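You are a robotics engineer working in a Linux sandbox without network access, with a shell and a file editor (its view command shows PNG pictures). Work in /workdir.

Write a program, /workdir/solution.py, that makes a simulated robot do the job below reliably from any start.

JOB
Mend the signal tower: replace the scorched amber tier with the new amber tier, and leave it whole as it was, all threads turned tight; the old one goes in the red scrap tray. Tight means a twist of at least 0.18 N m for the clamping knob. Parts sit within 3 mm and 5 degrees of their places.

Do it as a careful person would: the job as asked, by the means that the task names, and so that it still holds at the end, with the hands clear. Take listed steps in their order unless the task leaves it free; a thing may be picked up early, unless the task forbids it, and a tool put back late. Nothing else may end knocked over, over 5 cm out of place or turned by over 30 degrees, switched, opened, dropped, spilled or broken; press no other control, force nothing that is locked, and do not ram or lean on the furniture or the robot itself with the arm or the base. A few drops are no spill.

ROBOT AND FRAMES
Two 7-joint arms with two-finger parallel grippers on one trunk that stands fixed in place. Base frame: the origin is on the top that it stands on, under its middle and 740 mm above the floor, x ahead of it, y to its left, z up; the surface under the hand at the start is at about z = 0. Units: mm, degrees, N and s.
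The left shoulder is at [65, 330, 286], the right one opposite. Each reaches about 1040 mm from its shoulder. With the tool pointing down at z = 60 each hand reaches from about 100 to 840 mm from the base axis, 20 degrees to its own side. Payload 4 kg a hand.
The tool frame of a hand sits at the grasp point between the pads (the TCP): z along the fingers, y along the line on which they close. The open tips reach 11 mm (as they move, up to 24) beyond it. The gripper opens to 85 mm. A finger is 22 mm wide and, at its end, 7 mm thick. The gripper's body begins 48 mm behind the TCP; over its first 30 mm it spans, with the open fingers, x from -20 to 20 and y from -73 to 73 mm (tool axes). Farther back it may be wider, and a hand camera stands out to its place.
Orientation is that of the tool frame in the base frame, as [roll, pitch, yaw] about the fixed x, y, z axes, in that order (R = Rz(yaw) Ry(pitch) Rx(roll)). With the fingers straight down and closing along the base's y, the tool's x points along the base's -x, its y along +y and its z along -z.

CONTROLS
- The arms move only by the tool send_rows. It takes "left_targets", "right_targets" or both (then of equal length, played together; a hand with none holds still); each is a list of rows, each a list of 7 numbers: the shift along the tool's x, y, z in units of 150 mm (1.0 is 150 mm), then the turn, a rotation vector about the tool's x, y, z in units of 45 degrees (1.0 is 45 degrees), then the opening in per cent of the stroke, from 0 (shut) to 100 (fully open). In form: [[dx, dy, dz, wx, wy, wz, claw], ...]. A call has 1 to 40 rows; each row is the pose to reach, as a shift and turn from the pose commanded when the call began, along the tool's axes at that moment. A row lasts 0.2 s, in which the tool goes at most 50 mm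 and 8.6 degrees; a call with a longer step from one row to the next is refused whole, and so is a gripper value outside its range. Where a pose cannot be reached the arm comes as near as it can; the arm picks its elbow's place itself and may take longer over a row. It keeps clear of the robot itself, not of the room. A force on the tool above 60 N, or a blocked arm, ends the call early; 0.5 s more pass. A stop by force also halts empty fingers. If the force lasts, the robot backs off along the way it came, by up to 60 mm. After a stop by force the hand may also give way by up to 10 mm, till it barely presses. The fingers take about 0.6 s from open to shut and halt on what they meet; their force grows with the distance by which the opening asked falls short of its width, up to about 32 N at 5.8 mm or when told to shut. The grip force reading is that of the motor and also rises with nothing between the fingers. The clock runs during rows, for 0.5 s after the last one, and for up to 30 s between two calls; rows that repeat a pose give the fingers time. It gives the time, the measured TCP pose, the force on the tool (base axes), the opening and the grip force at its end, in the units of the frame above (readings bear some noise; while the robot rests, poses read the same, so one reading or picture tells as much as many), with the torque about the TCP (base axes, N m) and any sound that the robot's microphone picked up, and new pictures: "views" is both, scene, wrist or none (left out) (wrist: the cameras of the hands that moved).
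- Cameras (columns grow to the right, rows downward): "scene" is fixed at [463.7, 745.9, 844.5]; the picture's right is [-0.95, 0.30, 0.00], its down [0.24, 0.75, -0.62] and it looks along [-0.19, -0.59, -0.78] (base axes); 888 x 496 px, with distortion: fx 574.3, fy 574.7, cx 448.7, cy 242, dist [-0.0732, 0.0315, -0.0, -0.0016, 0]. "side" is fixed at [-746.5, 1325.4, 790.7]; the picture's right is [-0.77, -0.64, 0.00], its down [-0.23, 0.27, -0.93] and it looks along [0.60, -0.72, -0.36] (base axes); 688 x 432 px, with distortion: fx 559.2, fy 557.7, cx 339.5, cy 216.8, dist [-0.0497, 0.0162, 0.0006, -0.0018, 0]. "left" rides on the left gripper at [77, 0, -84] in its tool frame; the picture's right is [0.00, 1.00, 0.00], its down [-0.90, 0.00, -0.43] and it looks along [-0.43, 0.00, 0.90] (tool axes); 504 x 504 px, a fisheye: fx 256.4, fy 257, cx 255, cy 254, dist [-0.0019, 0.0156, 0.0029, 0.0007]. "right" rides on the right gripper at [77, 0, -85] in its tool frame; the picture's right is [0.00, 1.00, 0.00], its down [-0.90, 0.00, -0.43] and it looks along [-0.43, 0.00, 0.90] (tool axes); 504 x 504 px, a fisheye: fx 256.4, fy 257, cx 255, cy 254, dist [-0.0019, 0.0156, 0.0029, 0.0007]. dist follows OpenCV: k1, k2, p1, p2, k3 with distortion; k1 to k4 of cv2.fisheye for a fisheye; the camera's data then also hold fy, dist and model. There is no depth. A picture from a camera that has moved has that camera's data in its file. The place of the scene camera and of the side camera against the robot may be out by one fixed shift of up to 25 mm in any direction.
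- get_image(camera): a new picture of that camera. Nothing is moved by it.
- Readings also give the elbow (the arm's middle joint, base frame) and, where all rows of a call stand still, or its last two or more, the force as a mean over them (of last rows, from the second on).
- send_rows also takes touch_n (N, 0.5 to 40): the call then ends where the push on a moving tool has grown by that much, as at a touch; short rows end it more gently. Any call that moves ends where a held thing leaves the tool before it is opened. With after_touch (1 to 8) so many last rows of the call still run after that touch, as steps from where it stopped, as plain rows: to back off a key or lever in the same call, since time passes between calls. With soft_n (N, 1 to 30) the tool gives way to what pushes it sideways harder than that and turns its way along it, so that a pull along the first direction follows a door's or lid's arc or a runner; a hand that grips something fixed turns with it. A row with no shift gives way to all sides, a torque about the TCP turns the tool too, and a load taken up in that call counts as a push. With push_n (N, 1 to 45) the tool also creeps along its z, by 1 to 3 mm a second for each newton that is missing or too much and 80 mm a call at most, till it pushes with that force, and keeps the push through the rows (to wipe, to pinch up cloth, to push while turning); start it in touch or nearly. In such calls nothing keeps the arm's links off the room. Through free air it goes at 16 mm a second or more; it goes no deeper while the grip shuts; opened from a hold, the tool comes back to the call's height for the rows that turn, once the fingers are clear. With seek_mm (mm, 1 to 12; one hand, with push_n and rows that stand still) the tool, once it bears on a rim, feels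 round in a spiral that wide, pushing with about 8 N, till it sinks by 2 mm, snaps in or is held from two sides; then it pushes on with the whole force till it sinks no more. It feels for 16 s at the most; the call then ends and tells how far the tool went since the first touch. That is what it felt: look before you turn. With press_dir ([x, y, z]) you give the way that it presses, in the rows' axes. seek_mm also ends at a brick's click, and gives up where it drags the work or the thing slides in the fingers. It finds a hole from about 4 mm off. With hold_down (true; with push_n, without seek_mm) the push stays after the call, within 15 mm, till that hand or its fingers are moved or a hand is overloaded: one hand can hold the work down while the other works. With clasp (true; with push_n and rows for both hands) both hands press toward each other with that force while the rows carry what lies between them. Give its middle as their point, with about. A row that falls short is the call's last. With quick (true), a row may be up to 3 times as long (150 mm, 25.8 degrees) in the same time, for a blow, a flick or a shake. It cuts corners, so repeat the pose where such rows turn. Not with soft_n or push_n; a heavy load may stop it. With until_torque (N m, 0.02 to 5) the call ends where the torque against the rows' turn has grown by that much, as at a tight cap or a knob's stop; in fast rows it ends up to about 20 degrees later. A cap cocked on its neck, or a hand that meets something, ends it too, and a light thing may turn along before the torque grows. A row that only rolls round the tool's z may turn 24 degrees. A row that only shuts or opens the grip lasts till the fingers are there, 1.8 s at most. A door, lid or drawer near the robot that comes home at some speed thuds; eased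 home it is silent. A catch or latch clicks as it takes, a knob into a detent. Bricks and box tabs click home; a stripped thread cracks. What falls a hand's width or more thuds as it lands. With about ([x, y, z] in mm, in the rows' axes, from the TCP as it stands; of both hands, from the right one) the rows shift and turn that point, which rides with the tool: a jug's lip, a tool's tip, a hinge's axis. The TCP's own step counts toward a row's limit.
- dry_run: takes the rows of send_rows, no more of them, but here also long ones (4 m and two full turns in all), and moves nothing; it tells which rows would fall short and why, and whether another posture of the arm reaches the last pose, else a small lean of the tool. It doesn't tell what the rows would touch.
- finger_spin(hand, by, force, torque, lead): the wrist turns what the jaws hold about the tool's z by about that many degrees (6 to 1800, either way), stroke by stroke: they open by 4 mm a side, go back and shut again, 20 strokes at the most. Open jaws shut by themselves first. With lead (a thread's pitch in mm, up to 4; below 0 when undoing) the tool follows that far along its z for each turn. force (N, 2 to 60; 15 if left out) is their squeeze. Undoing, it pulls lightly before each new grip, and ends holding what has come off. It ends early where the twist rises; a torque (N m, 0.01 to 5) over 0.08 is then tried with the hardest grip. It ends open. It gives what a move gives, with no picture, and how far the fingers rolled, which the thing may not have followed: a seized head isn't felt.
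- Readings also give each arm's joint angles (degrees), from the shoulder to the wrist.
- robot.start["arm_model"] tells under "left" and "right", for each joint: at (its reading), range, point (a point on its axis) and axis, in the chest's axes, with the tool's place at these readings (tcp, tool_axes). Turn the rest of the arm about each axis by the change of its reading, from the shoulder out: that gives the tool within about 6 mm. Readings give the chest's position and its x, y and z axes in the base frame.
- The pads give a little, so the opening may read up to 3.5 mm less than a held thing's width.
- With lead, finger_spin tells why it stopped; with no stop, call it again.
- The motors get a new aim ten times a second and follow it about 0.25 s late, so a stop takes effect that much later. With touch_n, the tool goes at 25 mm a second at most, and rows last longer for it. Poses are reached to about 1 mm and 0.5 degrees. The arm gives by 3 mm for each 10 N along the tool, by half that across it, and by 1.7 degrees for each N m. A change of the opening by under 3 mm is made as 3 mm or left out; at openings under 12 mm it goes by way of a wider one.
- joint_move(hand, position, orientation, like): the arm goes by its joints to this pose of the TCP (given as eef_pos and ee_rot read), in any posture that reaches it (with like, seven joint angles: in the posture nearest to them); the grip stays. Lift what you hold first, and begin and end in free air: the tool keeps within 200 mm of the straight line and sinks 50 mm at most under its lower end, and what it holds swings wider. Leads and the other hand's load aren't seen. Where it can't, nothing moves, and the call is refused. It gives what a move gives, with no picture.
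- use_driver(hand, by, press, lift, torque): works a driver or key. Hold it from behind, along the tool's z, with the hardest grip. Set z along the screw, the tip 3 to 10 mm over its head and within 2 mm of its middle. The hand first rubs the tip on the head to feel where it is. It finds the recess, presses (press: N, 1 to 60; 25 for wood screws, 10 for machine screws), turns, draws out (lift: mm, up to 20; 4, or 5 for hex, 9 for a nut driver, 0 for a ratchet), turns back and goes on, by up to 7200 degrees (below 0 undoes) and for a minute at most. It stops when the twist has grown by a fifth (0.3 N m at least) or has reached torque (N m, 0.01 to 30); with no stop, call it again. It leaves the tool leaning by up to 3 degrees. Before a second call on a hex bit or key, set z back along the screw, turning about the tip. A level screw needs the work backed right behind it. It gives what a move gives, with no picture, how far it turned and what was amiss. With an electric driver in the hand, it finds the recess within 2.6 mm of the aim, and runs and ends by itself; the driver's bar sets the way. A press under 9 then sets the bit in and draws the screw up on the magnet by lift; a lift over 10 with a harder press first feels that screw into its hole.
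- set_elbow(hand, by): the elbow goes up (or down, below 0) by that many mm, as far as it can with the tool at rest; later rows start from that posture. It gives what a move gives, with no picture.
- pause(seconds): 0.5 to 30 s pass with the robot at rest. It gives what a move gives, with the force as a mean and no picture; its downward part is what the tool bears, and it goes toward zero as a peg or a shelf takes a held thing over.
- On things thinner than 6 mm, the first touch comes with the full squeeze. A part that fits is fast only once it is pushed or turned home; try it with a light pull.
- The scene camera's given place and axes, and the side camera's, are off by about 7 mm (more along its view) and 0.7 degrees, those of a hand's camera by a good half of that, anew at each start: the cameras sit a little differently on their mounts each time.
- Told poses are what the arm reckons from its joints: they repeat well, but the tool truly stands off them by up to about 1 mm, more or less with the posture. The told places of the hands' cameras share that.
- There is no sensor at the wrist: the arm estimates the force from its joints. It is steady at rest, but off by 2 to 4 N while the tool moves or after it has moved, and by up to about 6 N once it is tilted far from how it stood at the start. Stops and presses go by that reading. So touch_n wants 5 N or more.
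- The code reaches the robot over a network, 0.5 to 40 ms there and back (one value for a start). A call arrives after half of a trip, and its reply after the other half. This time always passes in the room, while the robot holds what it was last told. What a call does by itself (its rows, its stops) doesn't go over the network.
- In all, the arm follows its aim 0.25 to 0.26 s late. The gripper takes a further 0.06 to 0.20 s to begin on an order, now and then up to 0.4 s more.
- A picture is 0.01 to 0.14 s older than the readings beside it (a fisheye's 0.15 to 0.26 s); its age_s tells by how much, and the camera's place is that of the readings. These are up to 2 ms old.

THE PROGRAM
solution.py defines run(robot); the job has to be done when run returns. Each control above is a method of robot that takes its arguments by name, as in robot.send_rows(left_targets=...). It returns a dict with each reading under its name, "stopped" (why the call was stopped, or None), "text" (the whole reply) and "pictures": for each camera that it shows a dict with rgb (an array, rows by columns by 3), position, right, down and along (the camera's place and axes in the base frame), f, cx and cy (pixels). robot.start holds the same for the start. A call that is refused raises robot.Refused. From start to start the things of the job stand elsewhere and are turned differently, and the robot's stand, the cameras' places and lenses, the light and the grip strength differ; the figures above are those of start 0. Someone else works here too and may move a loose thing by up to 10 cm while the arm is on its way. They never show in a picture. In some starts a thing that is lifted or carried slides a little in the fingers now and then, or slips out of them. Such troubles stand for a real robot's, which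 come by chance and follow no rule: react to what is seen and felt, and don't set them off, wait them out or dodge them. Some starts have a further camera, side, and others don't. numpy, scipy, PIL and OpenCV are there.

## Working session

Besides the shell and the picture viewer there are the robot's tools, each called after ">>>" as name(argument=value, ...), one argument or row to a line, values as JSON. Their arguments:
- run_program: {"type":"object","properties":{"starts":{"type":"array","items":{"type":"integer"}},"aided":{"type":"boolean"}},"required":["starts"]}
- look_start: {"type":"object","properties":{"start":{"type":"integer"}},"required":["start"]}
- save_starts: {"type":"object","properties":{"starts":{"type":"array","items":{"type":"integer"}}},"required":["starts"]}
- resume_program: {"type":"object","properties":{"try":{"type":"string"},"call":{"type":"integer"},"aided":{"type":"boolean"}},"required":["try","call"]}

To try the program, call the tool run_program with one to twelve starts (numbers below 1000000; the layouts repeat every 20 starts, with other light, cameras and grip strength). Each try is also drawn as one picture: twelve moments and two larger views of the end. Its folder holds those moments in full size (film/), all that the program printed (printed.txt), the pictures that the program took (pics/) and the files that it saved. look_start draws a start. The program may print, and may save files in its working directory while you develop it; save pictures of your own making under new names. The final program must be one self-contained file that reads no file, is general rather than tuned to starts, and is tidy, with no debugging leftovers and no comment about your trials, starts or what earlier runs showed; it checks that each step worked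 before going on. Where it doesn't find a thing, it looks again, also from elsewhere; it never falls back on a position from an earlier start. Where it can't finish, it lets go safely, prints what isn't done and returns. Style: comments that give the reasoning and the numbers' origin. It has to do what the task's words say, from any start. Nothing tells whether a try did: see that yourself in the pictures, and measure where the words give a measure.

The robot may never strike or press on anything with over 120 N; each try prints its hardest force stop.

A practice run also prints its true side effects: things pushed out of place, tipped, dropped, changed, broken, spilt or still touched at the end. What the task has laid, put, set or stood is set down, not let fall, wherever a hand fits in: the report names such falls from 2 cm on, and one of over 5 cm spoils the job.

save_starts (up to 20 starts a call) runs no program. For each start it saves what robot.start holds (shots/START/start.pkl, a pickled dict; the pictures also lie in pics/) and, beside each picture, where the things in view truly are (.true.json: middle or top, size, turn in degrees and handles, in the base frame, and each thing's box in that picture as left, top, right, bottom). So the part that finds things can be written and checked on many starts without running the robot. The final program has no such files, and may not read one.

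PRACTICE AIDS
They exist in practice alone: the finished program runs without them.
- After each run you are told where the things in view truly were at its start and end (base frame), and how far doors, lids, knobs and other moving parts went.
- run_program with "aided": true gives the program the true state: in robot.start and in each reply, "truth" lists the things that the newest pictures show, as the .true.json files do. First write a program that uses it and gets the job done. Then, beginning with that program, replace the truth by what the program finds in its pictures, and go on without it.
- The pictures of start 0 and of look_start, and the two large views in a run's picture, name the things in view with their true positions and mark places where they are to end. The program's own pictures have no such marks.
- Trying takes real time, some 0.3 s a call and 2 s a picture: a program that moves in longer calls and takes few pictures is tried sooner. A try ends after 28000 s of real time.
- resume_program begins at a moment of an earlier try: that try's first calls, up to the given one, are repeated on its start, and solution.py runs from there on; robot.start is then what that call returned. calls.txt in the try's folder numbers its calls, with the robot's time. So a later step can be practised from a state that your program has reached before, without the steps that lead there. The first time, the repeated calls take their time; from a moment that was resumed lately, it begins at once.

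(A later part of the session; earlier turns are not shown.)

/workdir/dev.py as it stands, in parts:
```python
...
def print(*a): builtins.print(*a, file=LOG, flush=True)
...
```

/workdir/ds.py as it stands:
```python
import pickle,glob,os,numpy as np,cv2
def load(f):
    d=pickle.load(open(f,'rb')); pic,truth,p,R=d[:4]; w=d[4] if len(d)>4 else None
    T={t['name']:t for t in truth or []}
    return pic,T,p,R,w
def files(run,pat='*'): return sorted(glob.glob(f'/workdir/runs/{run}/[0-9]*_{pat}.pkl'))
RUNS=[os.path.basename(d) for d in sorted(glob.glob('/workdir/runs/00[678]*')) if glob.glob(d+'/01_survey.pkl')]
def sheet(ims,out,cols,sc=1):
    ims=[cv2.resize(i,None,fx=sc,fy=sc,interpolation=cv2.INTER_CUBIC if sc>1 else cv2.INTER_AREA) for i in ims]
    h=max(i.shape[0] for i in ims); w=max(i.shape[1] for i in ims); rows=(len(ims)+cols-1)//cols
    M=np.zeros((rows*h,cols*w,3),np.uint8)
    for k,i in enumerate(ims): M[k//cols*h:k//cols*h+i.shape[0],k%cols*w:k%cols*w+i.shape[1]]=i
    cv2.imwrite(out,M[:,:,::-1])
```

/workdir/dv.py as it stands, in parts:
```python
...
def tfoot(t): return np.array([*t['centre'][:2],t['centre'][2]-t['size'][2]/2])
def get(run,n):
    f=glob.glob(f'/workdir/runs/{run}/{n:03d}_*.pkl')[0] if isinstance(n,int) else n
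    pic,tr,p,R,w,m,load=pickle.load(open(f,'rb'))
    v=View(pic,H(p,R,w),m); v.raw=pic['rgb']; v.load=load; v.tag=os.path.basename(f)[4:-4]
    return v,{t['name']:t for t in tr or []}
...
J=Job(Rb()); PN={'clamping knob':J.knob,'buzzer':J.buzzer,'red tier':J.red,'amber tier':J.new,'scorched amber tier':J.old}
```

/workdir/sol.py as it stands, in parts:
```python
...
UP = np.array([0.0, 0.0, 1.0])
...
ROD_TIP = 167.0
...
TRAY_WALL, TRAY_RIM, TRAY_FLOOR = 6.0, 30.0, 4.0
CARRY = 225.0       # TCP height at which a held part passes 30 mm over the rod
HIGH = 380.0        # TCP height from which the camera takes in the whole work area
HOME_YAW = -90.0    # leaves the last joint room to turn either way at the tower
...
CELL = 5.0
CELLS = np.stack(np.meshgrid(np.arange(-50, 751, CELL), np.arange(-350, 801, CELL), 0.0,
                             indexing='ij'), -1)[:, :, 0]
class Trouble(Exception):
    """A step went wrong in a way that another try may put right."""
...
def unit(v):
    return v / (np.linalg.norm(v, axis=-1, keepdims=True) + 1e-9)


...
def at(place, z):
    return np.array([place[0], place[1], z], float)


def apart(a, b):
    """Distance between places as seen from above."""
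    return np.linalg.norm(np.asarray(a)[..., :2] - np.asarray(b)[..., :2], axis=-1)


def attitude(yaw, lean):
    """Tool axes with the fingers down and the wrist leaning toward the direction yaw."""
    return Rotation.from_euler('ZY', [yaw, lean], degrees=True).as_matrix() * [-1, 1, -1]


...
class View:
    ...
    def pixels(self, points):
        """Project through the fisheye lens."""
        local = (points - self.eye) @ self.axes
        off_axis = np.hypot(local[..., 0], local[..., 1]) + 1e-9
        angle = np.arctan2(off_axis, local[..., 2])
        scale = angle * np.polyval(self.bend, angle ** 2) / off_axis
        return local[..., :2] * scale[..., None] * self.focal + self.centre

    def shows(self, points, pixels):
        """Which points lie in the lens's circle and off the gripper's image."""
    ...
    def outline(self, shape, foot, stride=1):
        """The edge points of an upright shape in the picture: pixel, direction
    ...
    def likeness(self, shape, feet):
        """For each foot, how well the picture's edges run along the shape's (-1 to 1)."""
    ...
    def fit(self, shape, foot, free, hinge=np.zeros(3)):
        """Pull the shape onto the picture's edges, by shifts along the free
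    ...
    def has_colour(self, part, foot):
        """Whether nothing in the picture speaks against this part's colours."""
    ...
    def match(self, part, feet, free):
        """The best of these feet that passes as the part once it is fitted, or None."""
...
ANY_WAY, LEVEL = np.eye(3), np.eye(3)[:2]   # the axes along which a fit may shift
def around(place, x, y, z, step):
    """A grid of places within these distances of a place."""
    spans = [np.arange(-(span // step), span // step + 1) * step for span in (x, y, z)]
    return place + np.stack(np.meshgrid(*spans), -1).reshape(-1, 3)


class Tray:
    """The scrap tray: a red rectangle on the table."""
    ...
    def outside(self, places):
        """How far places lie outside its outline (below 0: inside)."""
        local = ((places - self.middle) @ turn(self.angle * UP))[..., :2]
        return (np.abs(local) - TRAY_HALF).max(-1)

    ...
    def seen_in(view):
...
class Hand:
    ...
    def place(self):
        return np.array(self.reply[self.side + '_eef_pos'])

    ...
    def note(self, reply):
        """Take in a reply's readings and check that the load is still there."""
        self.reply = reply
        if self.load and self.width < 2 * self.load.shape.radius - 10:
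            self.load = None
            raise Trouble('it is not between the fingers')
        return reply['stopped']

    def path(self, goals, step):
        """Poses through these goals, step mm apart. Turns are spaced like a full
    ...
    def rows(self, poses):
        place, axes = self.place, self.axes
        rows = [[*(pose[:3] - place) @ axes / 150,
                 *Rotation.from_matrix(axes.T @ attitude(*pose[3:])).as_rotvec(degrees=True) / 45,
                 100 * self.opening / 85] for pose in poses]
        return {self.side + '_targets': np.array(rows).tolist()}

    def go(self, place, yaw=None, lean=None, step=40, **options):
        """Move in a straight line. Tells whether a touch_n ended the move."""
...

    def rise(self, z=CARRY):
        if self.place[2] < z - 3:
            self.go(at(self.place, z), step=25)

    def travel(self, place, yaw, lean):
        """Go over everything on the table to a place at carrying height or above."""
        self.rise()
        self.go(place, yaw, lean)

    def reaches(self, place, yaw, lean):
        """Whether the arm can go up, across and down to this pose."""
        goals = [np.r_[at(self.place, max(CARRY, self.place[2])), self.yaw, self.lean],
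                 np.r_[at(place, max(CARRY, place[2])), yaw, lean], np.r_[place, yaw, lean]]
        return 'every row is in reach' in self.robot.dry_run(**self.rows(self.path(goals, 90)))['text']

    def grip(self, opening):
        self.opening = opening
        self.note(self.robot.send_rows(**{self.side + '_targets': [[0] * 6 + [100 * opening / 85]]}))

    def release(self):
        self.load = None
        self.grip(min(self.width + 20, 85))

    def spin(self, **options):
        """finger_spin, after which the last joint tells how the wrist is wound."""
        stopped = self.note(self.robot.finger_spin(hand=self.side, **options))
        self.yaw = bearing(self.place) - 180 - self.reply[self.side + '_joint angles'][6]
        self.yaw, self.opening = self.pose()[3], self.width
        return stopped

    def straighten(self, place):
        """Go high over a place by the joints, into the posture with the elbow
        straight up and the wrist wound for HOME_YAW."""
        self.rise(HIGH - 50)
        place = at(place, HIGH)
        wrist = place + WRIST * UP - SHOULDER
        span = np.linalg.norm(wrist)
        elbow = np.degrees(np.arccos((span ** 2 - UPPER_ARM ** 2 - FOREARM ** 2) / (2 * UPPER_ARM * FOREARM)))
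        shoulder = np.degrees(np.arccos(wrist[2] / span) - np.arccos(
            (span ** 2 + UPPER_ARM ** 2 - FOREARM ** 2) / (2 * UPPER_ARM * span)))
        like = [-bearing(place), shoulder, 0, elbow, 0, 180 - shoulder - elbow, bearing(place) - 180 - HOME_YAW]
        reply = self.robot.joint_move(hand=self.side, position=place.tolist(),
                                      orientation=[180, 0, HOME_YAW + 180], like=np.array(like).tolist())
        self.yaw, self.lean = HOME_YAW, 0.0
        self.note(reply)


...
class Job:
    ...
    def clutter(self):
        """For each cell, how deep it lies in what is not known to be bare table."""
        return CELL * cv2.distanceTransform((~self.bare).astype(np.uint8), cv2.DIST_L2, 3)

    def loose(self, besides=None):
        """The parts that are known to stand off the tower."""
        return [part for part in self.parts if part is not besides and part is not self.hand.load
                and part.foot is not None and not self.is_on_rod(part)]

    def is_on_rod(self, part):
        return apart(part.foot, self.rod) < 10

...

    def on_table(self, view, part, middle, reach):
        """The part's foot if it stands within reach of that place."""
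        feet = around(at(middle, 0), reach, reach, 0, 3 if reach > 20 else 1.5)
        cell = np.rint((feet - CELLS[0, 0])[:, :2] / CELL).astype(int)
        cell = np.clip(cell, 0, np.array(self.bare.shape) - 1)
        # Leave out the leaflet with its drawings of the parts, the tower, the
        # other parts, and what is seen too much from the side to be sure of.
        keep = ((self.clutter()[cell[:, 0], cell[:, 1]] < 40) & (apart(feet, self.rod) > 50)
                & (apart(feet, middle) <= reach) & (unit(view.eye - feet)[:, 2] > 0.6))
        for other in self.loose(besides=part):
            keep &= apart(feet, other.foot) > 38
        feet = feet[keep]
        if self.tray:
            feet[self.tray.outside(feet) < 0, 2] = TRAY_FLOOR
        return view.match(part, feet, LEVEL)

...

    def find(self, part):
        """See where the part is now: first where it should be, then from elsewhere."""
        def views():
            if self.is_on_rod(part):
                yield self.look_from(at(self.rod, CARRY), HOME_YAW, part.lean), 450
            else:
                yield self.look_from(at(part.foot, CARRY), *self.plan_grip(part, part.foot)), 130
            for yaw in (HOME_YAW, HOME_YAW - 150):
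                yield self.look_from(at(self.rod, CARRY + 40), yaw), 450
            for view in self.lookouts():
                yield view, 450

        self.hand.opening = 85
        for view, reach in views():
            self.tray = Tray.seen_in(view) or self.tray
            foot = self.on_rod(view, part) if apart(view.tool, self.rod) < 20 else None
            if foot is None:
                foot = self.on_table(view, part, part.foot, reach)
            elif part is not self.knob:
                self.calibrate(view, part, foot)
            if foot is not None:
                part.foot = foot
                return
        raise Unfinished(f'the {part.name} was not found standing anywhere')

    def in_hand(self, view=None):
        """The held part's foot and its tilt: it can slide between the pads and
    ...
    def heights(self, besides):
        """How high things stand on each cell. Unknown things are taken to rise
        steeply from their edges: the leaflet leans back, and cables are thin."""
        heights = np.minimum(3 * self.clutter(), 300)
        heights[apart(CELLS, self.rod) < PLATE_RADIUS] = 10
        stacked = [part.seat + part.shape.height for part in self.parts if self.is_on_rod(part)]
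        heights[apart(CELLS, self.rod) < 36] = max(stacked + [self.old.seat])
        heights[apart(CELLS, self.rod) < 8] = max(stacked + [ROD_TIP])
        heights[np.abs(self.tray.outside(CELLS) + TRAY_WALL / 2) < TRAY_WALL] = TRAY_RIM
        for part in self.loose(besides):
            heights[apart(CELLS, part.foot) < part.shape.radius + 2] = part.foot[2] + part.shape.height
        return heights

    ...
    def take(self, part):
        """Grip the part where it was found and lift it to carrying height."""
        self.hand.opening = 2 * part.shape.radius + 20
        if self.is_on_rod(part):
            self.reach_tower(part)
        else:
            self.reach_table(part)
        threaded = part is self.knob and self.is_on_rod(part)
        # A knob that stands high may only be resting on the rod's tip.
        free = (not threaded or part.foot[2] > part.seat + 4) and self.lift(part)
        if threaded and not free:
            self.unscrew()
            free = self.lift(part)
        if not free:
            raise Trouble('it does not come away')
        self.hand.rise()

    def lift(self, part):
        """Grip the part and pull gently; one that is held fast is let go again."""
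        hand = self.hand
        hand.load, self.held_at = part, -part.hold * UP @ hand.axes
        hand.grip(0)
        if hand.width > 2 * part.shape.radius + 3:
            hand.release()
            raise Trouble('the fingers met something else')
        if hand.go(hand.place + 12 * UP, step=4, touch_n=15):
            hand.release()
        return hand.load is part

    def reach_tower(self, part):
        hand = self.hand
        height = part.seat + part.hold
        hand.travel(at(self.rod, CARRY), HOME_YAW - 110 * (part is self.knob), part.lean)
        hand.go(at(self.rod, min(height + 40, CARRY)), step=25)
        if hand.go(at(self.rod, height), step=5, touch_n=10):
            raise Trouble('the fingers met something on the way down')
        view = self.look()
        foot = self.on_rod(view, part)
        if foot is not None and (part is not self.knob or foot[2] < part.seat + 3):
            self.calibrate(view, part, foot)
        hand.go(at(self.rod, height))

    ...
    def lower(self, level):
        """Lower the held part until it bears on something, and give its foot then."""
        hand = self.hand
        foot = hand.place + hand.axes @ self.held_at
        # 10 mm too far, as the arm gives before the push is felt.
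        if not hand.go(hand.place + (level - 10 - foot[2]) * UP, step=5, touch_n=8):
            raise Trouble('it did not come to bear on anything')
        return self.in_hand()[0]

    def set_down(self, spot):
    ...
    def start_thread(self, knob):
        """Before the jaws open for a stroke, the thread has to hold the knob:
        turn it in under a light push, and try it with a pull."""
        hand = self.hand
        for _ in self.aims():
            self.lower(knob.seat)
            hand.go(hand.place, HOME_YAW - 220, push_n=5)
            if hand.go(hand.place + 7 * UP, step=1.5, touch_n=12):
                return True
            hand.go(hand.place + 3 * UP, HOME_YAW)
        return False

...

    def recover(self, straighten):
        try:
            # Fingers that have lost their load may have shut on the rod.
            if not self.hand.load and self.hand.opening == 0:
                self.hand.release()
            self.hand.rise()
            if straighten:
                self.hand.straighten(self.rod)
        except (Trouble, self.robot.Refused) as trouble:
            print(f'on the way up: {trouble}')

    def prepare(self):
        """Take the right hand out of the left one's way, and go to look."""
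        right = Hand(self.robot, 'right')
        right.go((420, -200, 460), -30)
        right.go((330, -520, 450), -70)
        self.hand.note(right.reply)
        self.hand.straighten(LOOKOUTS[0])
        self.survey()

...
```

```bash
cd /workdir; grep -h "stock.*(" runs/01[1-4]_*/log.txt | cut -c1-200 | head -20;  grep -c "stock" runs/01[1-4]_*/log.txt | awk -F: '{s+=$2} END{print s}'; grep -n "stock\|plan buzz" runs/014_start31013/log.txt | head -4; ls runs/014_start31013/*set_down*
```

```text
   stock [365. 470.] [('clampi', '[426.5 335.4   0. ] err [-63.5  -9.6  -0.5]')]
   stock [365. 370.] [('clampi', '[501.5 241.1   0. ] err [ 42.5 -54.9  -0.5] TILT 180')]
   stock [365. 370.] [('clampi', '[434.7 197.    0. ] err [-24.3 -99.   -0.5] TILT 180')]
   stock [365. 370.] [('clampi', '[457.2 292.2   0. ] err [-1.8 -3.8 -0.5] TILT 180')]
   stock [365. 370.] [('clampi', '[455.5 298.4   0. ] err [-3.5  2.4 -0.5] TILT 180')]
   stock [365. 370.] [('buzzer', '[428.5  72.3   0. ] err [-2.5 13.3  0. ]')]
   stock [365. 370.] [('buzzer', '[428.5  72.3   0. ] err [-2.5 13.3  0. ]')]
   stock [365. 370.] [('clampi', '[292.2 149.6   0. ] err [-13.8  98.6  -0.5]')]
   stock [365. 370.] [('clampi', '[486.9  87.8   0. ] err [71.9 43.8 -0.5]')]
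   stock [365. 470.] [('clampi', '[413.9 151.9   0. ] err [ 4.9  6.9 -0.5]')]
   stock [365. 470.] [('clampi', '[413.9 151.9   0. ] err [ 4.9  6.9 -0.5]')]
   stock [365. 470.] [('clampi', '[413.9 151.9   0. ] err [ 4.9  6.9 -0.5]')]
187
15:   stock [365. 370.] []
26:   plan buzzer [495. 250.   0.] (-90, np.float64(0.0))
27:   stock [365. 370.] [('clampi', '[486.9  87.8   0. ] err [71.9 43.8 -0.5]')]
32:   plan buzzer [495.7 249.    0. ] (-90, 0.0)
runs/014_start31013/010_set_down.pkl
runs/014_start31013/011_set_down.pkl
runs/014_start31013/016_set_down.pkl
runs/014_start31013/017_set_down.pkl
runs/014_start31013/022_set_down.pkl
runs/014_start31013/023_set_down.pkl
runs/014_start31013/024_set_down.pkl
runs/014_start31013/030_set_down.pkl
runs/014_start31013/031_set_down.pkl
```

```bash
cd /workdir; grep -l "stock.*(" runs/01[1-4]_*/log.txt; cat > a.py <<'E'
from dv import *
import PIL.Image as I, re
ims=[]
for log in sorted(glob.glob('runs/01[1-4]_*/log.txt')):
    L=open(log).read().split('\n'); seen=set()
    for i,l in enumerate(L):
        m=re.search(r"stock.*\('(\w+)', '\[([^\]]*)\]",l)
        if not m or 'TILT' in l or m[2] in seen: continue
        seen.add(m[2]); foot=np.array(m[2].split(),float)
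        n=[int(re.search(r'#(\d+)',x)[1]) for x in L[:i] if '#' in x][-1]+1
        run=log.split('/')[1]; v,T=get(run,n); part=J.knob if m[1]=='clampi' else J.buzzer
        tf=tfoot(T[part.name]) if part.name in T else None
        for f in (foot,tf):
            if f is None: continue
            f=at(f,0); _,_,s=v.fit(part.shape,f,LEVEL); seenfrac=v.outline(part.shape,f)[3].mean()
            print(run,n,v.tag,f,'like %.2f sup %.2f seen %.2f'%(v.likeness(part.shape,f[None])[0],s,seenfrac),v.has_colour(part,f))
        im=v.raw.copy()
        for f,c in ((foot,(255,0,255)),(tf,(0,255,0))):
            if f is not None:
                px,_,_,sn=v.outline(part.shape,f)
                for p in px[sn][::2]: cv2.circle(im,tuple(np.rint(p).astype(int).tolist()),0,c,-1)
        ims.append(im)
while len(ims)%3: ims.append(0*ims[0])
I.fromarray(np.vstack([np.hstack(ims[i:i+3]) for i in range(0,len(ims),3)])).save('v/a.png')
E
python3 a.py
```

```text
runs/013_start30003/log.txt
runs/013_start30004/log.txt
runs/013_start30009/log.txt
runs/014_start30011/log.txt
runs/014_start31013/log.txt
runs/014_start31017/log.txt
013_start30003 16 set_down [426.5 335.4   0. ] like 0.64 sup 0.35 seen 0.70 True
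013_start30003 16 set_down [490. 345.   0.] like 0.46 sup 0.52 seen 0.69 True
013_start30009 28 scrap [428.5  72.3   0. ] like 0.54 sup 0.32 seen 0.31 True
013_start30009 28 scrap [431.  59.   0.] like 0.33 sup 0.67 seen 0.13 False
014_start30011 38 set_down [292.2 149.6   0. ] like 0.88 sup 0.47 seen 0.65 True
014_start30011 38 set_down [306.  51.   0.] like 0.00 sup 0.00 seen 0.00 False
014_start31013 16 set_down [486.9  87.8   0. ] like 0.60 sup 0.43 seen 0.69 True
014_start31013 16 set_down [415.  44.   0.] like 0.10 sup 0.29 seen 0.48 True
014_start31017 22 set_down [413.9 151.9   0. ] like 0.56 sup 0.31 seen 0.74 True
014_start31017 22 set_down [409. 145.   0.] like 0.34 sup 0.50 seen 0.72 True
```

View /workdir/v/a.png

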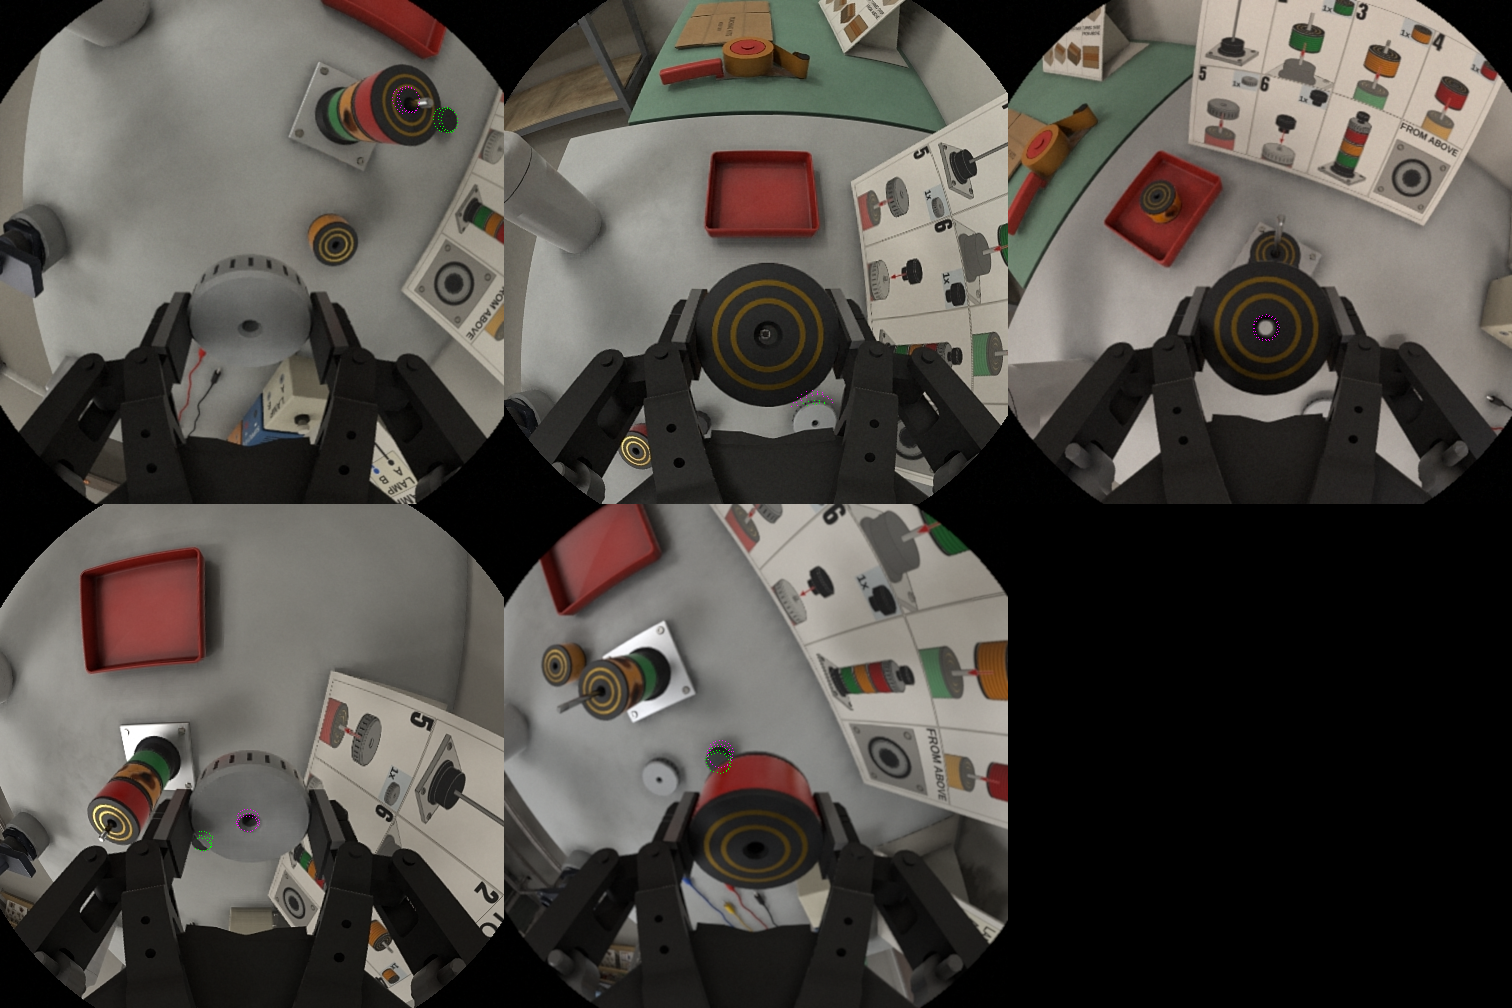

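```bash
cd /workdir; python3 - <<'E'
s=open('sol.py').read()
def rep(old,new):
    global s
    assert s.count(old)==1,(s.count(old),old)
    s=s.replace(old,new)
def between(a,b,new):
    global s
    i=s.index(a); j=s.index(b,i); s=s[:i]+new+s[j:]
between("    def rise(self","    def grip(self",'''    def rise(self, z=CARRY):
        """Go straight up, and lift the elbow, which each roll of the hand swings aside."""
        if self.place[2] < z - 3:
            self.go(at(self.place, z), step=25)
            self.note(self.robot.set_elbow(hand=self.side, by=300))

    def route(self, place, yaw, lean):
        """Goals that lead up, and across to over a place. Wide turns are made upright,
        as the elbow cannot fold enough for a hand that leans toward the shoulder."""
        start = np.r_[at(self.place, max(CARRY, self.place[2])), self.yaw, self.lean]
        end = np.r_[at(place, max(CARRY, place[2])), yaw, lean]
        if abs(yaw - self.yaw) > 60 and (lean or self.lean):
            return [start, np.r_[start[:4], 0], np.r_[end[:4], 0], end]
        return [start, end]

    def travel(self, place, yaw, lean):
        """Go over everything on the table to a place at carrying height or above."""
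        self.rise()
        for goal in self.route(place, yaw, lean)[1:]:
            self.go(goal[:3], *goal[3:])

    def reaches(self, place, yaw, lean):
        """Whether the arm can travel to over this pose and go down to it."""
        poses = self.path(self.route(place, yaw, lean) + [np.r_[place, yaw, lean]], 90)
        return 'every row is in reach' in self.robot.dry_run(**self.rows(poses))['text']

''')
rep('''        straight up and the wrist wound for HOME_YAW."""
        self.rise(HIGH - 50)
''','''        straight up and the wrist wound for HOME_YAW. The lean stays, and with
        it a held part stays upright."""
        self.rise(HIGH)
''')
rep("""orientation=[180, 0, HOME_YAW + 180], like=np.array(like).tolist())
        self.yaw, self.lean = HOME_YAW, 0.0
""","""orientation=[180, -self.lean, HOME_YAW + 180], like=np.array(like).tolist())
        self.yaw = HOME_YAW
""")
between("    def on_table(self","    def find(self",'''    def stack_top(self):
        """Height of what stands round the rod; the tiers under the amber one stay on."""
        return max([self.old.seat] + [part.seat + part.shape.height for part in self.parts
                                      if part.foot is not None and self.is_on_rod(part)])

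    def in_view(self, view, part, feet):
        """At which of these feet the part would show, from not too far aside. The
        tower, the load and the other parts hide the table, and their bores look like a knob."""
        screens = [(at(self.rod, z), 32) for z in np.arange(18, self.stack_top(), 18)]
        screens += [(other.foot + other.shape.height / 2 * UP, other.shape.radius + 4)
                    for other in self.loose(besides=part)]
        if self.hand.load:
            screens.append((view.tool - 10 * UP, self.hand.load.shape.radius + 10))
        middles = feet + part.shape.height / 2 * UP
        rays = unit(middles - view.eye)
        clear = view.shows(middles, view.pixels(middles)) & (rays[..., 2] < -0.6)
        for middle, radius in screens:
            clear &= np.linalg.norm(np.cross(rays, middle - view.eye), axis=-1) > radius
        return clear

    def on_table(self, view, part, middle, reach):
        """The part's foot if it stands within reach of that place."""
        feet = around(at(middle, 0), reach, reach, 0, 3 if reach > 20 else 1.5)
        cell = np.rint((feet - CELLS[0, 0])[:, :2] / CELL).astype(int)
        cell = np.clip(cell, 0, np.array(self.bare.shape) - 1)
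        # Deep in the clutter lies the leaflet, with its drawings of the parts.
        feet = feet[(self.clutter()[cell[:, 0], cell[:, 1]] < 40) & (apart(feet, middle) <= reach)
                    & (apart(feet, self.rod) > 45) & self.in_view(view, part, feet)]
        if self.tray:
            feet[self.tray.outside(feet) < 0, 2] = TRAY_FLOOR
        return view.match(part, feet, LEVEL)

    def take_stock(self, view):
        """Follow whatever has been moved; what this view hides is taken to be where it was."""
        self.tray = Tray.seen_in(view) or self.tray
        for part in self.loose():
            if self.in_view(view, part, part.foot):
                foot = self.on_table(view, part, part.foot, 120)
                part.foot = part.foot if foot is None else foot

''')
rep("""        stacked = [part.seat + part.shape.height for part in self.parts if self.is_on_rod(part)]
        heights[apart(CELLS, self.rod) < 36] = max(stacked + [self.old.seat])
        heights[apart(CELLS, self.rod) < 8] = max(stacked + [ROD_TIP])
""","""        heights[apart(CELLS, self.rod) < 36] = self.stack_top()
        heights[apart(CELLS, self.rod) < 8] = max(self.stack_top(), ROD_TIP)
""")
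rep("""        self.hand.opening = 85
        for view, reach in views():""","""        self.hand.rise()
        self.hand.opening = 85
        for view, reach in views():""")
between("    def lift(self","    def reach_tower(",'''    def lift(self, part):
        """Grip the part, and tell whether it comes away."""
        hand = self.hand
        hand.load, self.held_at = part, -part.hold * UP @ hand.axes
        hand.grip(0)
        if hand.width > 2 * part.shape.radius + 3:
            hand.release()
            raise Trouble('the fingers met something else')
        if hand.is_held_fast():
            hand.release()
        return hand.load is part

''')
rep("""    def spin(self, **options):""",'''    def is_held_fast(self):
        """Pull gently upward. The arm's own give takes up 5 mm, and the stop comes late."""
        return self.go(self.place + 14 * UP, step=2.5, touch_n=14)

    def spin(self, **options):''')
rep("""        return self.in_hand()[0]
""","""        foot = hand.place + hand.axes @ self.held_at
        # Stopped early, it has either met something or slid down in the fingers.
        return foot if foot[2] < level + 3 else self.in_hand()[0]
""")
rep("""            self.lower(knob.seat)
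            hand.go(hand.place, HOME_YAW - 220, push_n=5)
            if hand.go(hand.place + 7 * UP, step=1.5, touch_n=12):
                return True
            hand.go(hand.place + 3 * UP, HOME_YAW)
""","""            self.lower(ROD_TIP - 1)
            hand.go(hand.place, HOME_YAW - 220, push_n=5)
            if hand.is_held_fast():
                return True
            hand.go(hand.place, HOME_YAW)
""")
between("    def recover(self","    def prepare(",'''    def recover(self, straighten):
        hand = self.hand
        try:
            # Shut fingers may be on the rod, or on a part that is caught on it.
            if hand.opening == 0 and (not hand.load or hand.is_held_fast()):
                hand.release()
            hand.rise()
            if straighten:
                hand.straighten(self.rod)
        except (Trouble, self.robot.Refused) as trouble:
            print(f'on the way up: {trouble}')

''')
open('sol.py','w').write(s)
E
cat > a.py <<'E'
from dv import *
print(Rotation.from_euler('xyz',[180,-42,HOME_YAW+180],degrees=True).as_matrix()-attitude(HOME_YAW,42))
E
python3 a.py; sed -n '/def screw_on/,/# ---/p' sol.py
```

```text
[[ 0.  0.  0.]
 [ 0. -0.  0.]
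 [ 0.  0.  0.]]
    def screw_on(self, knob):
        hand = self.hand
        if not self.start_thread(knob):
            return self.park(knob)      # for a fresh grip
        hand.go(hand.place - 1 * UP)
        hand.load = None
        turned = 0
        for _ in range(6):
            stopped = hand.spin(by=1800, force=20, torque=TIGHT, lead=1)
            turned += hand.reply['fingers rolled']
            if stopped:
                # Over five turns are left; a twist that comes much sooner is a crossed thread.
                self.tight = 'twist' in stopped and turned > 4 * 360
                break
        hand.release()

    # ------------------------------------------------------------ the steps
```

```bash
cd /workdir && wc -l sol.py dev.py inj.py && sed -n 1,420p sol.py
```

```text
 1047 sol.py
   65 dev.py
   53 inj.py
 1165 total
"""Mend the signal tower: swap the scorched amber tier for the new one.

The tower is a stack on a fixed threaded rod, clamped by a knob. The left hand
unscrews the knob, parks knob, buzzer and red tier on the table, sets the
scorched tier into the scrap tray, threads the new tier and the parked parts
back on and tightens the knob. It is guided by its own camera: every part is a
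turned shape, so its edges are circles of known size that can be fitted to a
picture. Each part is looked for again after every move, and the move is
repeated until the part is seen where it belongs.

Units are mm, degrees, N and N m; places are in the base frame. The "foot" of a
part is the middle of its underside.
"""
import copy

import cv2
import numpy as np
from scipy.optimize import least_squares
from scipy.spatial.transform import Rotation

UP = np.array([0.0, 0.0, 1.0])
SHOULDER = np.array([60.0, 330.0, 286.0])   # left shoulder, from the arm model
UPPER_ARM, FOREARM, WRIST = 421.0, 314.0, 309.5   # link lengths, the same source

# Sizes of the work, measured in the hand camera's pictures.
ROD_TIP = 167.0
PLATE_RADIUS = 72.0                 # half the diagonal of the tower's square plate
TRAY_HALF = np.array([75.0, 65.0])  # half the tray's outer length and width
TRAY_WALL, TRAY_RIM, TRAY_FLOOR = 6.0, 30.0, 4.0

CARRY = 225.0       # TCP height at which a held part passes 30 mm over the rod
HIGH = 380.0        # TCP height from which the camera takes in the whole work area
HOME_YAW = -90.0    # leaves the last joint room to turn either way at the tower
TIGHT = 0.4         # twice the twist asked for, as the wrist only estimates it
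TRIES = 10          # for each move of a part

# Places that the hand looks from when it seeks something; between them they
# show all of the table that the left arm reaches.
LOOKOUTS = [(340, 170), (340, 300), (340, 20), (400, 440), (200, -80), (460, -100)]

# The table as a grid of 5 mm cells.
CELL = 5.0
CELLS = np.stack(np.meshgrid(np.arange(-50, 751, CELL), np.arange(-350, 801, CELL), 0.0,
                             indexing='ij'), -1)[:, :, 0]


class Trouble(Exception):
    """A step went wrong in a way that another try may put right."""


class OutOfReach(Trouble):
    """The arm did not get to a pose, or would not."""


class Unfinished(Exception):
    """The job cannot go on."""


def unit(v):
    return v / (np.linalg.norm(v, axis=-1, keepdims=True) + 1e-9)


def turn(rotvec):
    return Rotation.from_rotvec(rotvec, degrees=True).as_matrix()


def at(place, z):
    return np.array([place[0], place[1], z], float)


def apart(a, b):
    """Distance between places as seen from above."""
    return np.linalg.norm(np.asarray(a)[..., :2] - np.asarray(b)[..., :2], axis=-1)


def attitude(yaw, lean):
    """Tool axes with the fingers down and the wrist leaning toward the direction yaw."""
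    return Rotation.from_euler('ZY', [yaw, lean], degrees=True).as_matrix() * [-1, 1, -1]


def bearing(place):
    return np.degrees(np.arctan2(place[1] - SHOULDER[1], place[0] - SHOULDER[0]))


def ring(count):
    angles = np.arange(count) * 2 * np.pi / count
    return np.c_[np.cos(angles), np.sin(angles), np.zeros(count)]


# ---------------------------------------------------------------- the parts

DARK, MID, BRIGHT = -1, 0, 1    # tone of a face, against the table's grey


class Shape:
    """A turned shape, as points along its circular edges.

    The profile runs from the middle of the underside round to the middle of
    the top, as (radius, height, tone of the face that follows).
    """

    def __init__(self, profile, least_likeness, least_support):
        corners = np.array(profile, float)
        self.radius, self.height = corners[:, :2].max(0)
        self.least_likeness, self.least_support = least_likeness, least_support
        slopes = unit(np.diff(corners[:, :2], axis=0))
        points, tangents, normals, tones = [], [], [], []
        for i in range(1, len(corners) - 1):
            radius, height = corners[i, :2]
            for out in ring(max(12, int(48 * radius / self.radius))):
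                points.append(radius * out + height * UP)
                tangents.append(np.cross(UP, out))
                normals.append([out * rise - UP * run for run, rise in slopes[i - 1:i + 1]])
                tones.append(corners[i - 1:i + 1, 2])
        self.points, self.tangents, self.normals, self.tones = map(
            np.array, (points, tangents, normals, tones))

    def tipped(self, rotvec):
        """The same shape, turned about its foot."""
        shape, rotation = copy.copy(self), turn(rotvec)
        shape.points, shape.tangents, shape.normals = (
            vectors @ rotation.T for vectors in (self.points, self.tangents, self.normals))
        return shape


# A tier has a coloured wall between two black bands and a black top with two
# gold contact rings. The buzzer is grey, with a bevel and a dark bore. Of the
# black knob only the head shows from above. The two limits are what a match
# has to score; fewer edges show on the plain grey and the plain black part.
TIER = Shape([(0, 0, DARK), (27.8, 0.6, DARK), (27.8, 4, MID), (27.8, 31.6, DARK),
              (27.85, 35.7, DARK), (21.15, 35.7, BRIGHT), (19, 35.7, DARK),
              (14.1, 35.7, BRIGHT), (12, 35.7, DARK), (0, 35.7, DARK)], 0.6, 0.5)
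BUZZER = Shape([(0, 0, MID), (28, 0, MID), (28, 13, MID), (26.2, 15.8, MID),
                (5.25, 15.8, DARK), (0, 12, DARK)], 0.4, 0.38)
KNOB = Shape([(0, 11.3, DARK), (16, 11.3, DARK), (16, 22, DARK), (14.2, 25, DARK),
              (0, 25, DARK)], 0.45, 0.3)


class Part:
    """A loose part of the tower.

    seat is the height of its foot on the tower, and hold the height of the TCP
    over its foot in the grip: as low as the fingertips, which reach 20 to 24 mm
    beyond the TCP, can go without meeting what it stands on. At the tower the
    hand has to lean by lean, give or take leeway.
    """

    def __init__(self, name, shape, colour, seat, hold, lean=0.0, leeway=45.0):
        self.name, self.shape, self.colour = name, shape, colour
        self.seat, self.hold, self.lean, self.leeway = seat, hold, lean, leeway
        self.foot = None    # where it was last seen or put


# ---------------------------------------------------------------- seeing

class View:
    """One picture of the hand camera, and what can be measured in it."""

    def __init__(self, picture, hand, mount):
        self.told_eye = np.array(picture['position'])
        self.told_axes = np.c_[picture['right'], picture['down'], picture['along']]
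        self.focal = np.array([picture['f'], picture['fy']])
        self.centre = np.array([picture['cx'], picture['cy']])
        self.bend = [*picture['dist'][::-1], 1]
        self.tool, self.tool_axes, self.gap = hand.place, hand.axes, hand.width
        self.set_mount(mount)

        rgb = picture['rgb'].astype(np.float32)
        self.size = np.array(rgb.shape[1::-1])
        self.rgb = cv2.GaussianBlur(rgb, (0, 0), 0.7)
        # Most of the picture above the fingers is table, which serves as grey.
        self.grey = np.median(rgb[40:280, 90:-90].reshape(-1, 3), 0)
        # Gradients of the logarithm are the same in light and in shade.
        soft = cv2.GaussianBlur(np.log(rgb + 20), (0, 0), 1.0)
        gx, gy = (cv2.Sobel(soft, -1, dx, 1 - dx, scale=1 / 8) for dx in (1, 0))
        xx, yy, xy = (cv2.GaussianBlur(a.mean(2), (0, 0), 0.8) for a in (gx * gx, gy * gy, gx * gy))
        self.rough = cv2.dilate(np.sqrt(xx + yy), np.ones((3, 3)))
        # The direction of each edge as a doubled angle; it fades to nothing
        # under 2 % a pixel, which is the level of grain and soft shadows.
        self.grain = np.dstack([xx - yy, 2 * xy]) / (xx + yy + 0.02 ** 2)[..., None]

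    def set_mount(self, mount):
        """Correct the told camera pose by a shift and a turn in its own axes."""
        self.eye = self.told_eye + self.told_axes @ mount[:3]
        self.axes = self.told_axes @ turn(mount[3:])

    def pixels(self, points):
        """Project through the fisheye lens."""
        local = (points - self.eye) @ self.axes
        off_axis = np.hypot(local[..., 0], local[..., 1]) + 1e-9
        angle = np.arctan2(off_axis, local[..., 2])
        scale = angle * np.polyval(self.bend, angle ** 2) / off_axis
        return local[..., :2] * scale[..., None] * self.focal + self.centre

    def shows(self, points, pixels):
        """Which points lie in the lens's circle and off the gripper's image."""
        seen = (np.all((pixels > 5) & (pixels < self.size - 6), -1)
                & (np.linalg.norm(pixels - self.centre, axis=-1) < 0.52 * self.size[0]))
        eye = (self.eye - self.tool) @ self.tool_axes
        ray = (points - self.eye) @ self.tool_axes
        tip = np.interp(self.gap, [32, 56, 85], [24, 20, 11])
        for face in (12, -12):      # the two flat faces of the 22 mm wide fingers
            share = (face - eye[0]) / np.minimum(ray[..., 0], -1e-6)
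            y, z = eye[1] + share * ray[..., 1], eye[2] + share * ray[..., 2]
            seen &= (z > tip + 2) | ((np.abs(y) < self.gap / 2 - 2) & (z > -42))
        return seen

    def lookup(self, image, pixels):
        index = np.clip(np.rint(pixels), 0, self.size - 1).astype(int)
        return image[index[..., 1], index[..., 0]]

    def sample(self, image, points):
        """An image's values at these points, and which of them are in view."""
        pixels = self.pixels(points)
        return self.lookup(image, pixels), self.shows(points, pixels)

    def outline(self, shape, foot, stride=1):
        """The edge points of an upright shape in the picture: pixel, direction
        across the edge, sign of the change of tone that way, and visibility."""
        points = foot[..., None, :] + shape.points[::stride]
        facing = np.einsum('...ik,ijk->...ij', unit(self.eye - points), shape.normals[::stride]) > 0.08
        pixels = self.pixels(points)
        along = unit(self.pixels(points + 0.5 * shape.tangents[::stride]) - pixels)
        tones = facing * shape.tones[::stride]      # past a hidden face lies the table
        return (pixels, along[..., ::-1] * [1, -1], np.sign(tones[..., 1] - tones[..., 0]),
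                facing.any(-1) & self.shows(points, pixels))

    def likeness(self, shape, feet):
        """For each foot, how well the picture's edges run along the shape's (-1 to 1)."""
        scores = []
        for batch in np.array_split(feet, len(feet) // 2000 + 1):
            pixels, across, _, seen = self.outline(shape, batch, stride=2)
            nx, ny = across[..., 0], across[..., 1]
            grain = self.lookup(self.grain, pixels)
            agree = grain[..., 0] * (nx * nx - ny * ny) + grain[..., 1] * 2 * nx * ny
            scores.append((agree * seen).sum(-1) / np.maximum(seen.sum(-1), 0.3 * seen.shape[-1]))
        return np.concatenate(scores)

    def edges(self, shape, foot, reach):
        """Seek each visible edge point within so many pixels across its edge."""
        pixels, across, rise, seen = self.outline(shape, foot)
        steps = np.arange(-reach - 1, reach + 1.01, 0.5)
        lines = (pixels[:, None] + steps[:, None] * across[:, None]).astype(np.float32)
        colour = cv2.remap(self.rgb, lines, None, cv2.INTER_CUBIC)
        change = colour[:, 2:] - colour[:, :-2]
        # Where the tones tell which side is brighter, only that sign counts;
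        # red and green carry the contrast of gold, amber and red against black.
        strength = np.where(rise[:, None] == 0, np.sqrt((change ** 2).mean(-1)),
                            rise[:, None] * (change @ [0.6, 0.4, 0]))
        before, here, after = strength[:, :-2], strength[:, 1:-1], strength[:, 2:]
        steps = steps[2:-2]
        merit = (((here >= before) & (here > after)) * np.sqrt(np.maximum(here, 0))
                 * np.exp(-0.5 * (steps / reach) ** 2))
        best = np.arange(len(merit)), merit.argmax(1)
        a, b, c = before[best], here[best], after[best]
        weight = np.clip((b - 1.5) / 4, 0, 1) * (merit[best] > 0)   # grain makes about 1.5 levels
        shift = (weight > 0) * (steps[best[1]] + 0.25 * (a - c) / np.minimum(a - 2 * b + c, -1e-6))
        return seen, (pixels + shift[:, None] * across)[seen], across[seen], weight[seen]

    def fit(self, shape, foot, free, hinge=np.zeros(3)):
        """Pull the shape onto the picture's edges, by shifts along the free
        axes and by tipping it about the hinge.

        Gives the foot, the tilt and the support: the share of edge points that are met.
        """
        steps = np.eye(len(free) + 1)
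        x = np.zeros(len(steps))

        def posed(x):
            return shape.tipped(x[-1] * hinge), foot + x[:-1] @ free

        def misfit(x):
            tipped, place = posed(x)
            return ((self.pixels(place + tipped.points[seen]) - found) * across).sum(-1)

        for reach in (4, 3, 2, 2):
            seen, found, across, weight = self.edges(*posed(x), reach)
            for _ in range(3):
                error = misfit(x)
                slope = np.stack([(misfit(x + 0.01 * step) - error) / 0.01 for step in steps], 1)
                trusted = slope.T * weight / (1 + (4 * error / reach) ** 2)
                # A weak spring to the start steadies what the edges leave open.
                x = x - np.linalg.solve(trusted @ slope + 0.1 * steps, trusted @ error + 0.1 * x)
        return posed(x)[1], x[-1], (weight * (np.abs(misfit(x)) < 0.8)).sum() / max(len(weight), 20)

    def has_colour(self, part, foot):
        """Whether nothing in the picture speaks against this part's colours."""
        shape, out = part.shape, ring(36)
        top, seen = self.sample(self.rgb, foot + 0.6 * shape.radius * out + shape.height * UP)
        if seen.sum() < 8:
            return False
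        tone = np.median(top[seen, 2]) / self.grey[2]     # in blue, where gold is dark too
        if part.colour == 'grey':
            return tone > 0.55      # the hand's shadow takes it down to 0.7
        if part.colour == 'black':
            return tone < 0.8       # glare takes it up to 0.65
        points = foot + shape.radius * out + shape.height / 2 * UP
        wall, seen = self.sample(self.rgb, points)
        seen &= (unit(self.eye - points) * out).sum(1) > 0.15
        if seen.sum() < 4:      # seen from straight above
            return True
        red, green, blue = np.median(wall[seen], 0) / self.grey
        # Amber's green lies about halfway between its blue and its red; red's is level with its blue.
        return red > 1.1 * blue and (green - blue > 0.2 * (red - blue)) == (part.colour == 'amber')

    def match(self, part, feet, free):
        """The best of these feet that passes as the part once it is fitted, or None."""
        if not len(feet):
            return None
        scores = self.likeness(part.shape, feet)
        passed = []
        for _ in range(4):
            best = scores.argmax()
            if scores[best] < part.shape.least_likeness:
                break
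            foot, _, support = self.fit(part.shape, feet[best], free)
            if support > part.shape.least_support and self.has_colour(part, foot):
                passed.append((scores[best] + support, tuple(foot)))
            scores[apart(feet, feet[best]) < 15] = -1
        return np.array(max(passed)[1]) if passed else None


ANY_WAY, LEVEL = np.eye(3), np.eye(3)[:2]   # the axes along which a fit may shift


def around(place, x, y, z, step):
    """A grid of places within these distances of a place."""
    spans = [np.arange(-(span // step), span // step + 1) * step for span in (x, y, z)]
    return place + np.stack(np.meshgrid(*spans), -1).reshape(-1, 3)


class Tray:
    """The scrap tray: a red rectangle on the table."""

    def __init__(self, middle, angle):
        self.middle, self.angle = middle, angle

    def outside(self, places):
        """How far places lie outside its outline (below 0: inside)."""
        local = ((places - self.middle) @ turn(self.angle * UP))[..., :2]
        return (np.abs(local) - TRAY_HALF).max(-1)

    @staticmethod
    def seen_in(view):
        # Only cells of its footprint look red both at table and at rim height.
        red, seen = True, True
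        for z in (0, TRAY_RIM):
            colour, shown = view.sample(view.rgb, CELLS + z * UP)
            colour = colour / view.grey
            red, seen = red & (colour[..., 0] > 1.5 * colour[..., 1:].max(-1)), seen & shown
        votes = np.where(seen, np.where(red, 1, -0.5), 0).astype(np.float32)
        patch = CELLS[:49, :49]
        best = (0.5, None)      # half of it has to show; a tier in it hides a sixth
        for angle in range(0, 180, 6):
            distance = Tray(patch[24, 24], angle).outside(patch)
            inside, border = distance < 0, (distance > 5) & (distance < 20)
            score = cv2.filter2D(votes, -1, (inside / inside.sum()).astype(np.float32),
                                 borderType=cv2.BORDER_CONSTANT)
            score -= cv2.filter2D(np.maximum(votes, 0), -1, (border / border.sum()).astype(np.float32),
                                  borderType=cv2.BORDER_CONSTANT)
            if score.max() > best[0]:
                best = score.max(), Tray(CELLS.reshape(-1, 3)[score.argmax()], angle)
        return best[1]


# ---------------------------------------------------------------- moving

class Hand:
    """One hand, moved by place, yaw and lean.

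    Rows are reckoned from the measured pose, so that a short last move takes
    out the millimetre by which a long one may miss.
    """

    def __init__(self, robot, side):
        self.robot, self.side, self.reply = robot, side, robot.start
        self.yaw, self.lean, self.opening = 0.0, 0.0, 85.0
        self.load = None    # the part that it holds

    @property
    def place(self):
        return np.array(self.reply[self.side + '_eef_pos'])

    @property
    def axes(self):
        return Rotation.from_euler('xyz', self.reply[self.side + '_ee_rot'], degrees=True).as_matrix()

    @property
    def width(self):
        return self.reply[self.side + '_gripper_width']

    def pose(self):
        """Measured place, yaw and lean; the yaw counts on past half turns."""
        axes = self.axes
        yaw = np.degrees(np.arctan2(-axes[0, 1], axes[1, 1]))
        yaw += 360 * np.round((self.yaw - yaw) / 360)
        return np.r_[self.place, yaw, np.degrees(np.arctan2(axes[2, 0], -axes[2, 2]))]

    def note(self, reply):
        """Take in a reply's readings and check that the load is still there."""
        self.reply = reply
        if self.load and self.width < 2 * self.load.shape.radius - 10:
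            self.load = None
            raise Trouble('it is not between the fingers')
        return reply['stopped']

    def path(self, goals, step):
        """Poses through these goals, step mm apart. Turns are spaced like a full
        row's 8.6 degrees in 50 mm, but never slower than 7.5 degrees a row."""
        poses = [self.pose()]
        for goal in goals:
            change = goal - poses[-1]
            count = max(np.linalg.norm(change[:3]) / step, np.linalg.norm(change[3:]) / max(7.5, step / 5.8))
            poses.extend(np.linspace(poses[-1], goal, int(count) + 2)[1:])
        return poses[1:]

    def rows(self, poses):
        place, axes = self.place, self.axes
        rows = [[*(pose[:3] - place) @ axes / 150,
                 *Rotation.from_matrix(axes.T @ attitude(*pose[3:])).as_rotvec(degrees=True) / 45,
```

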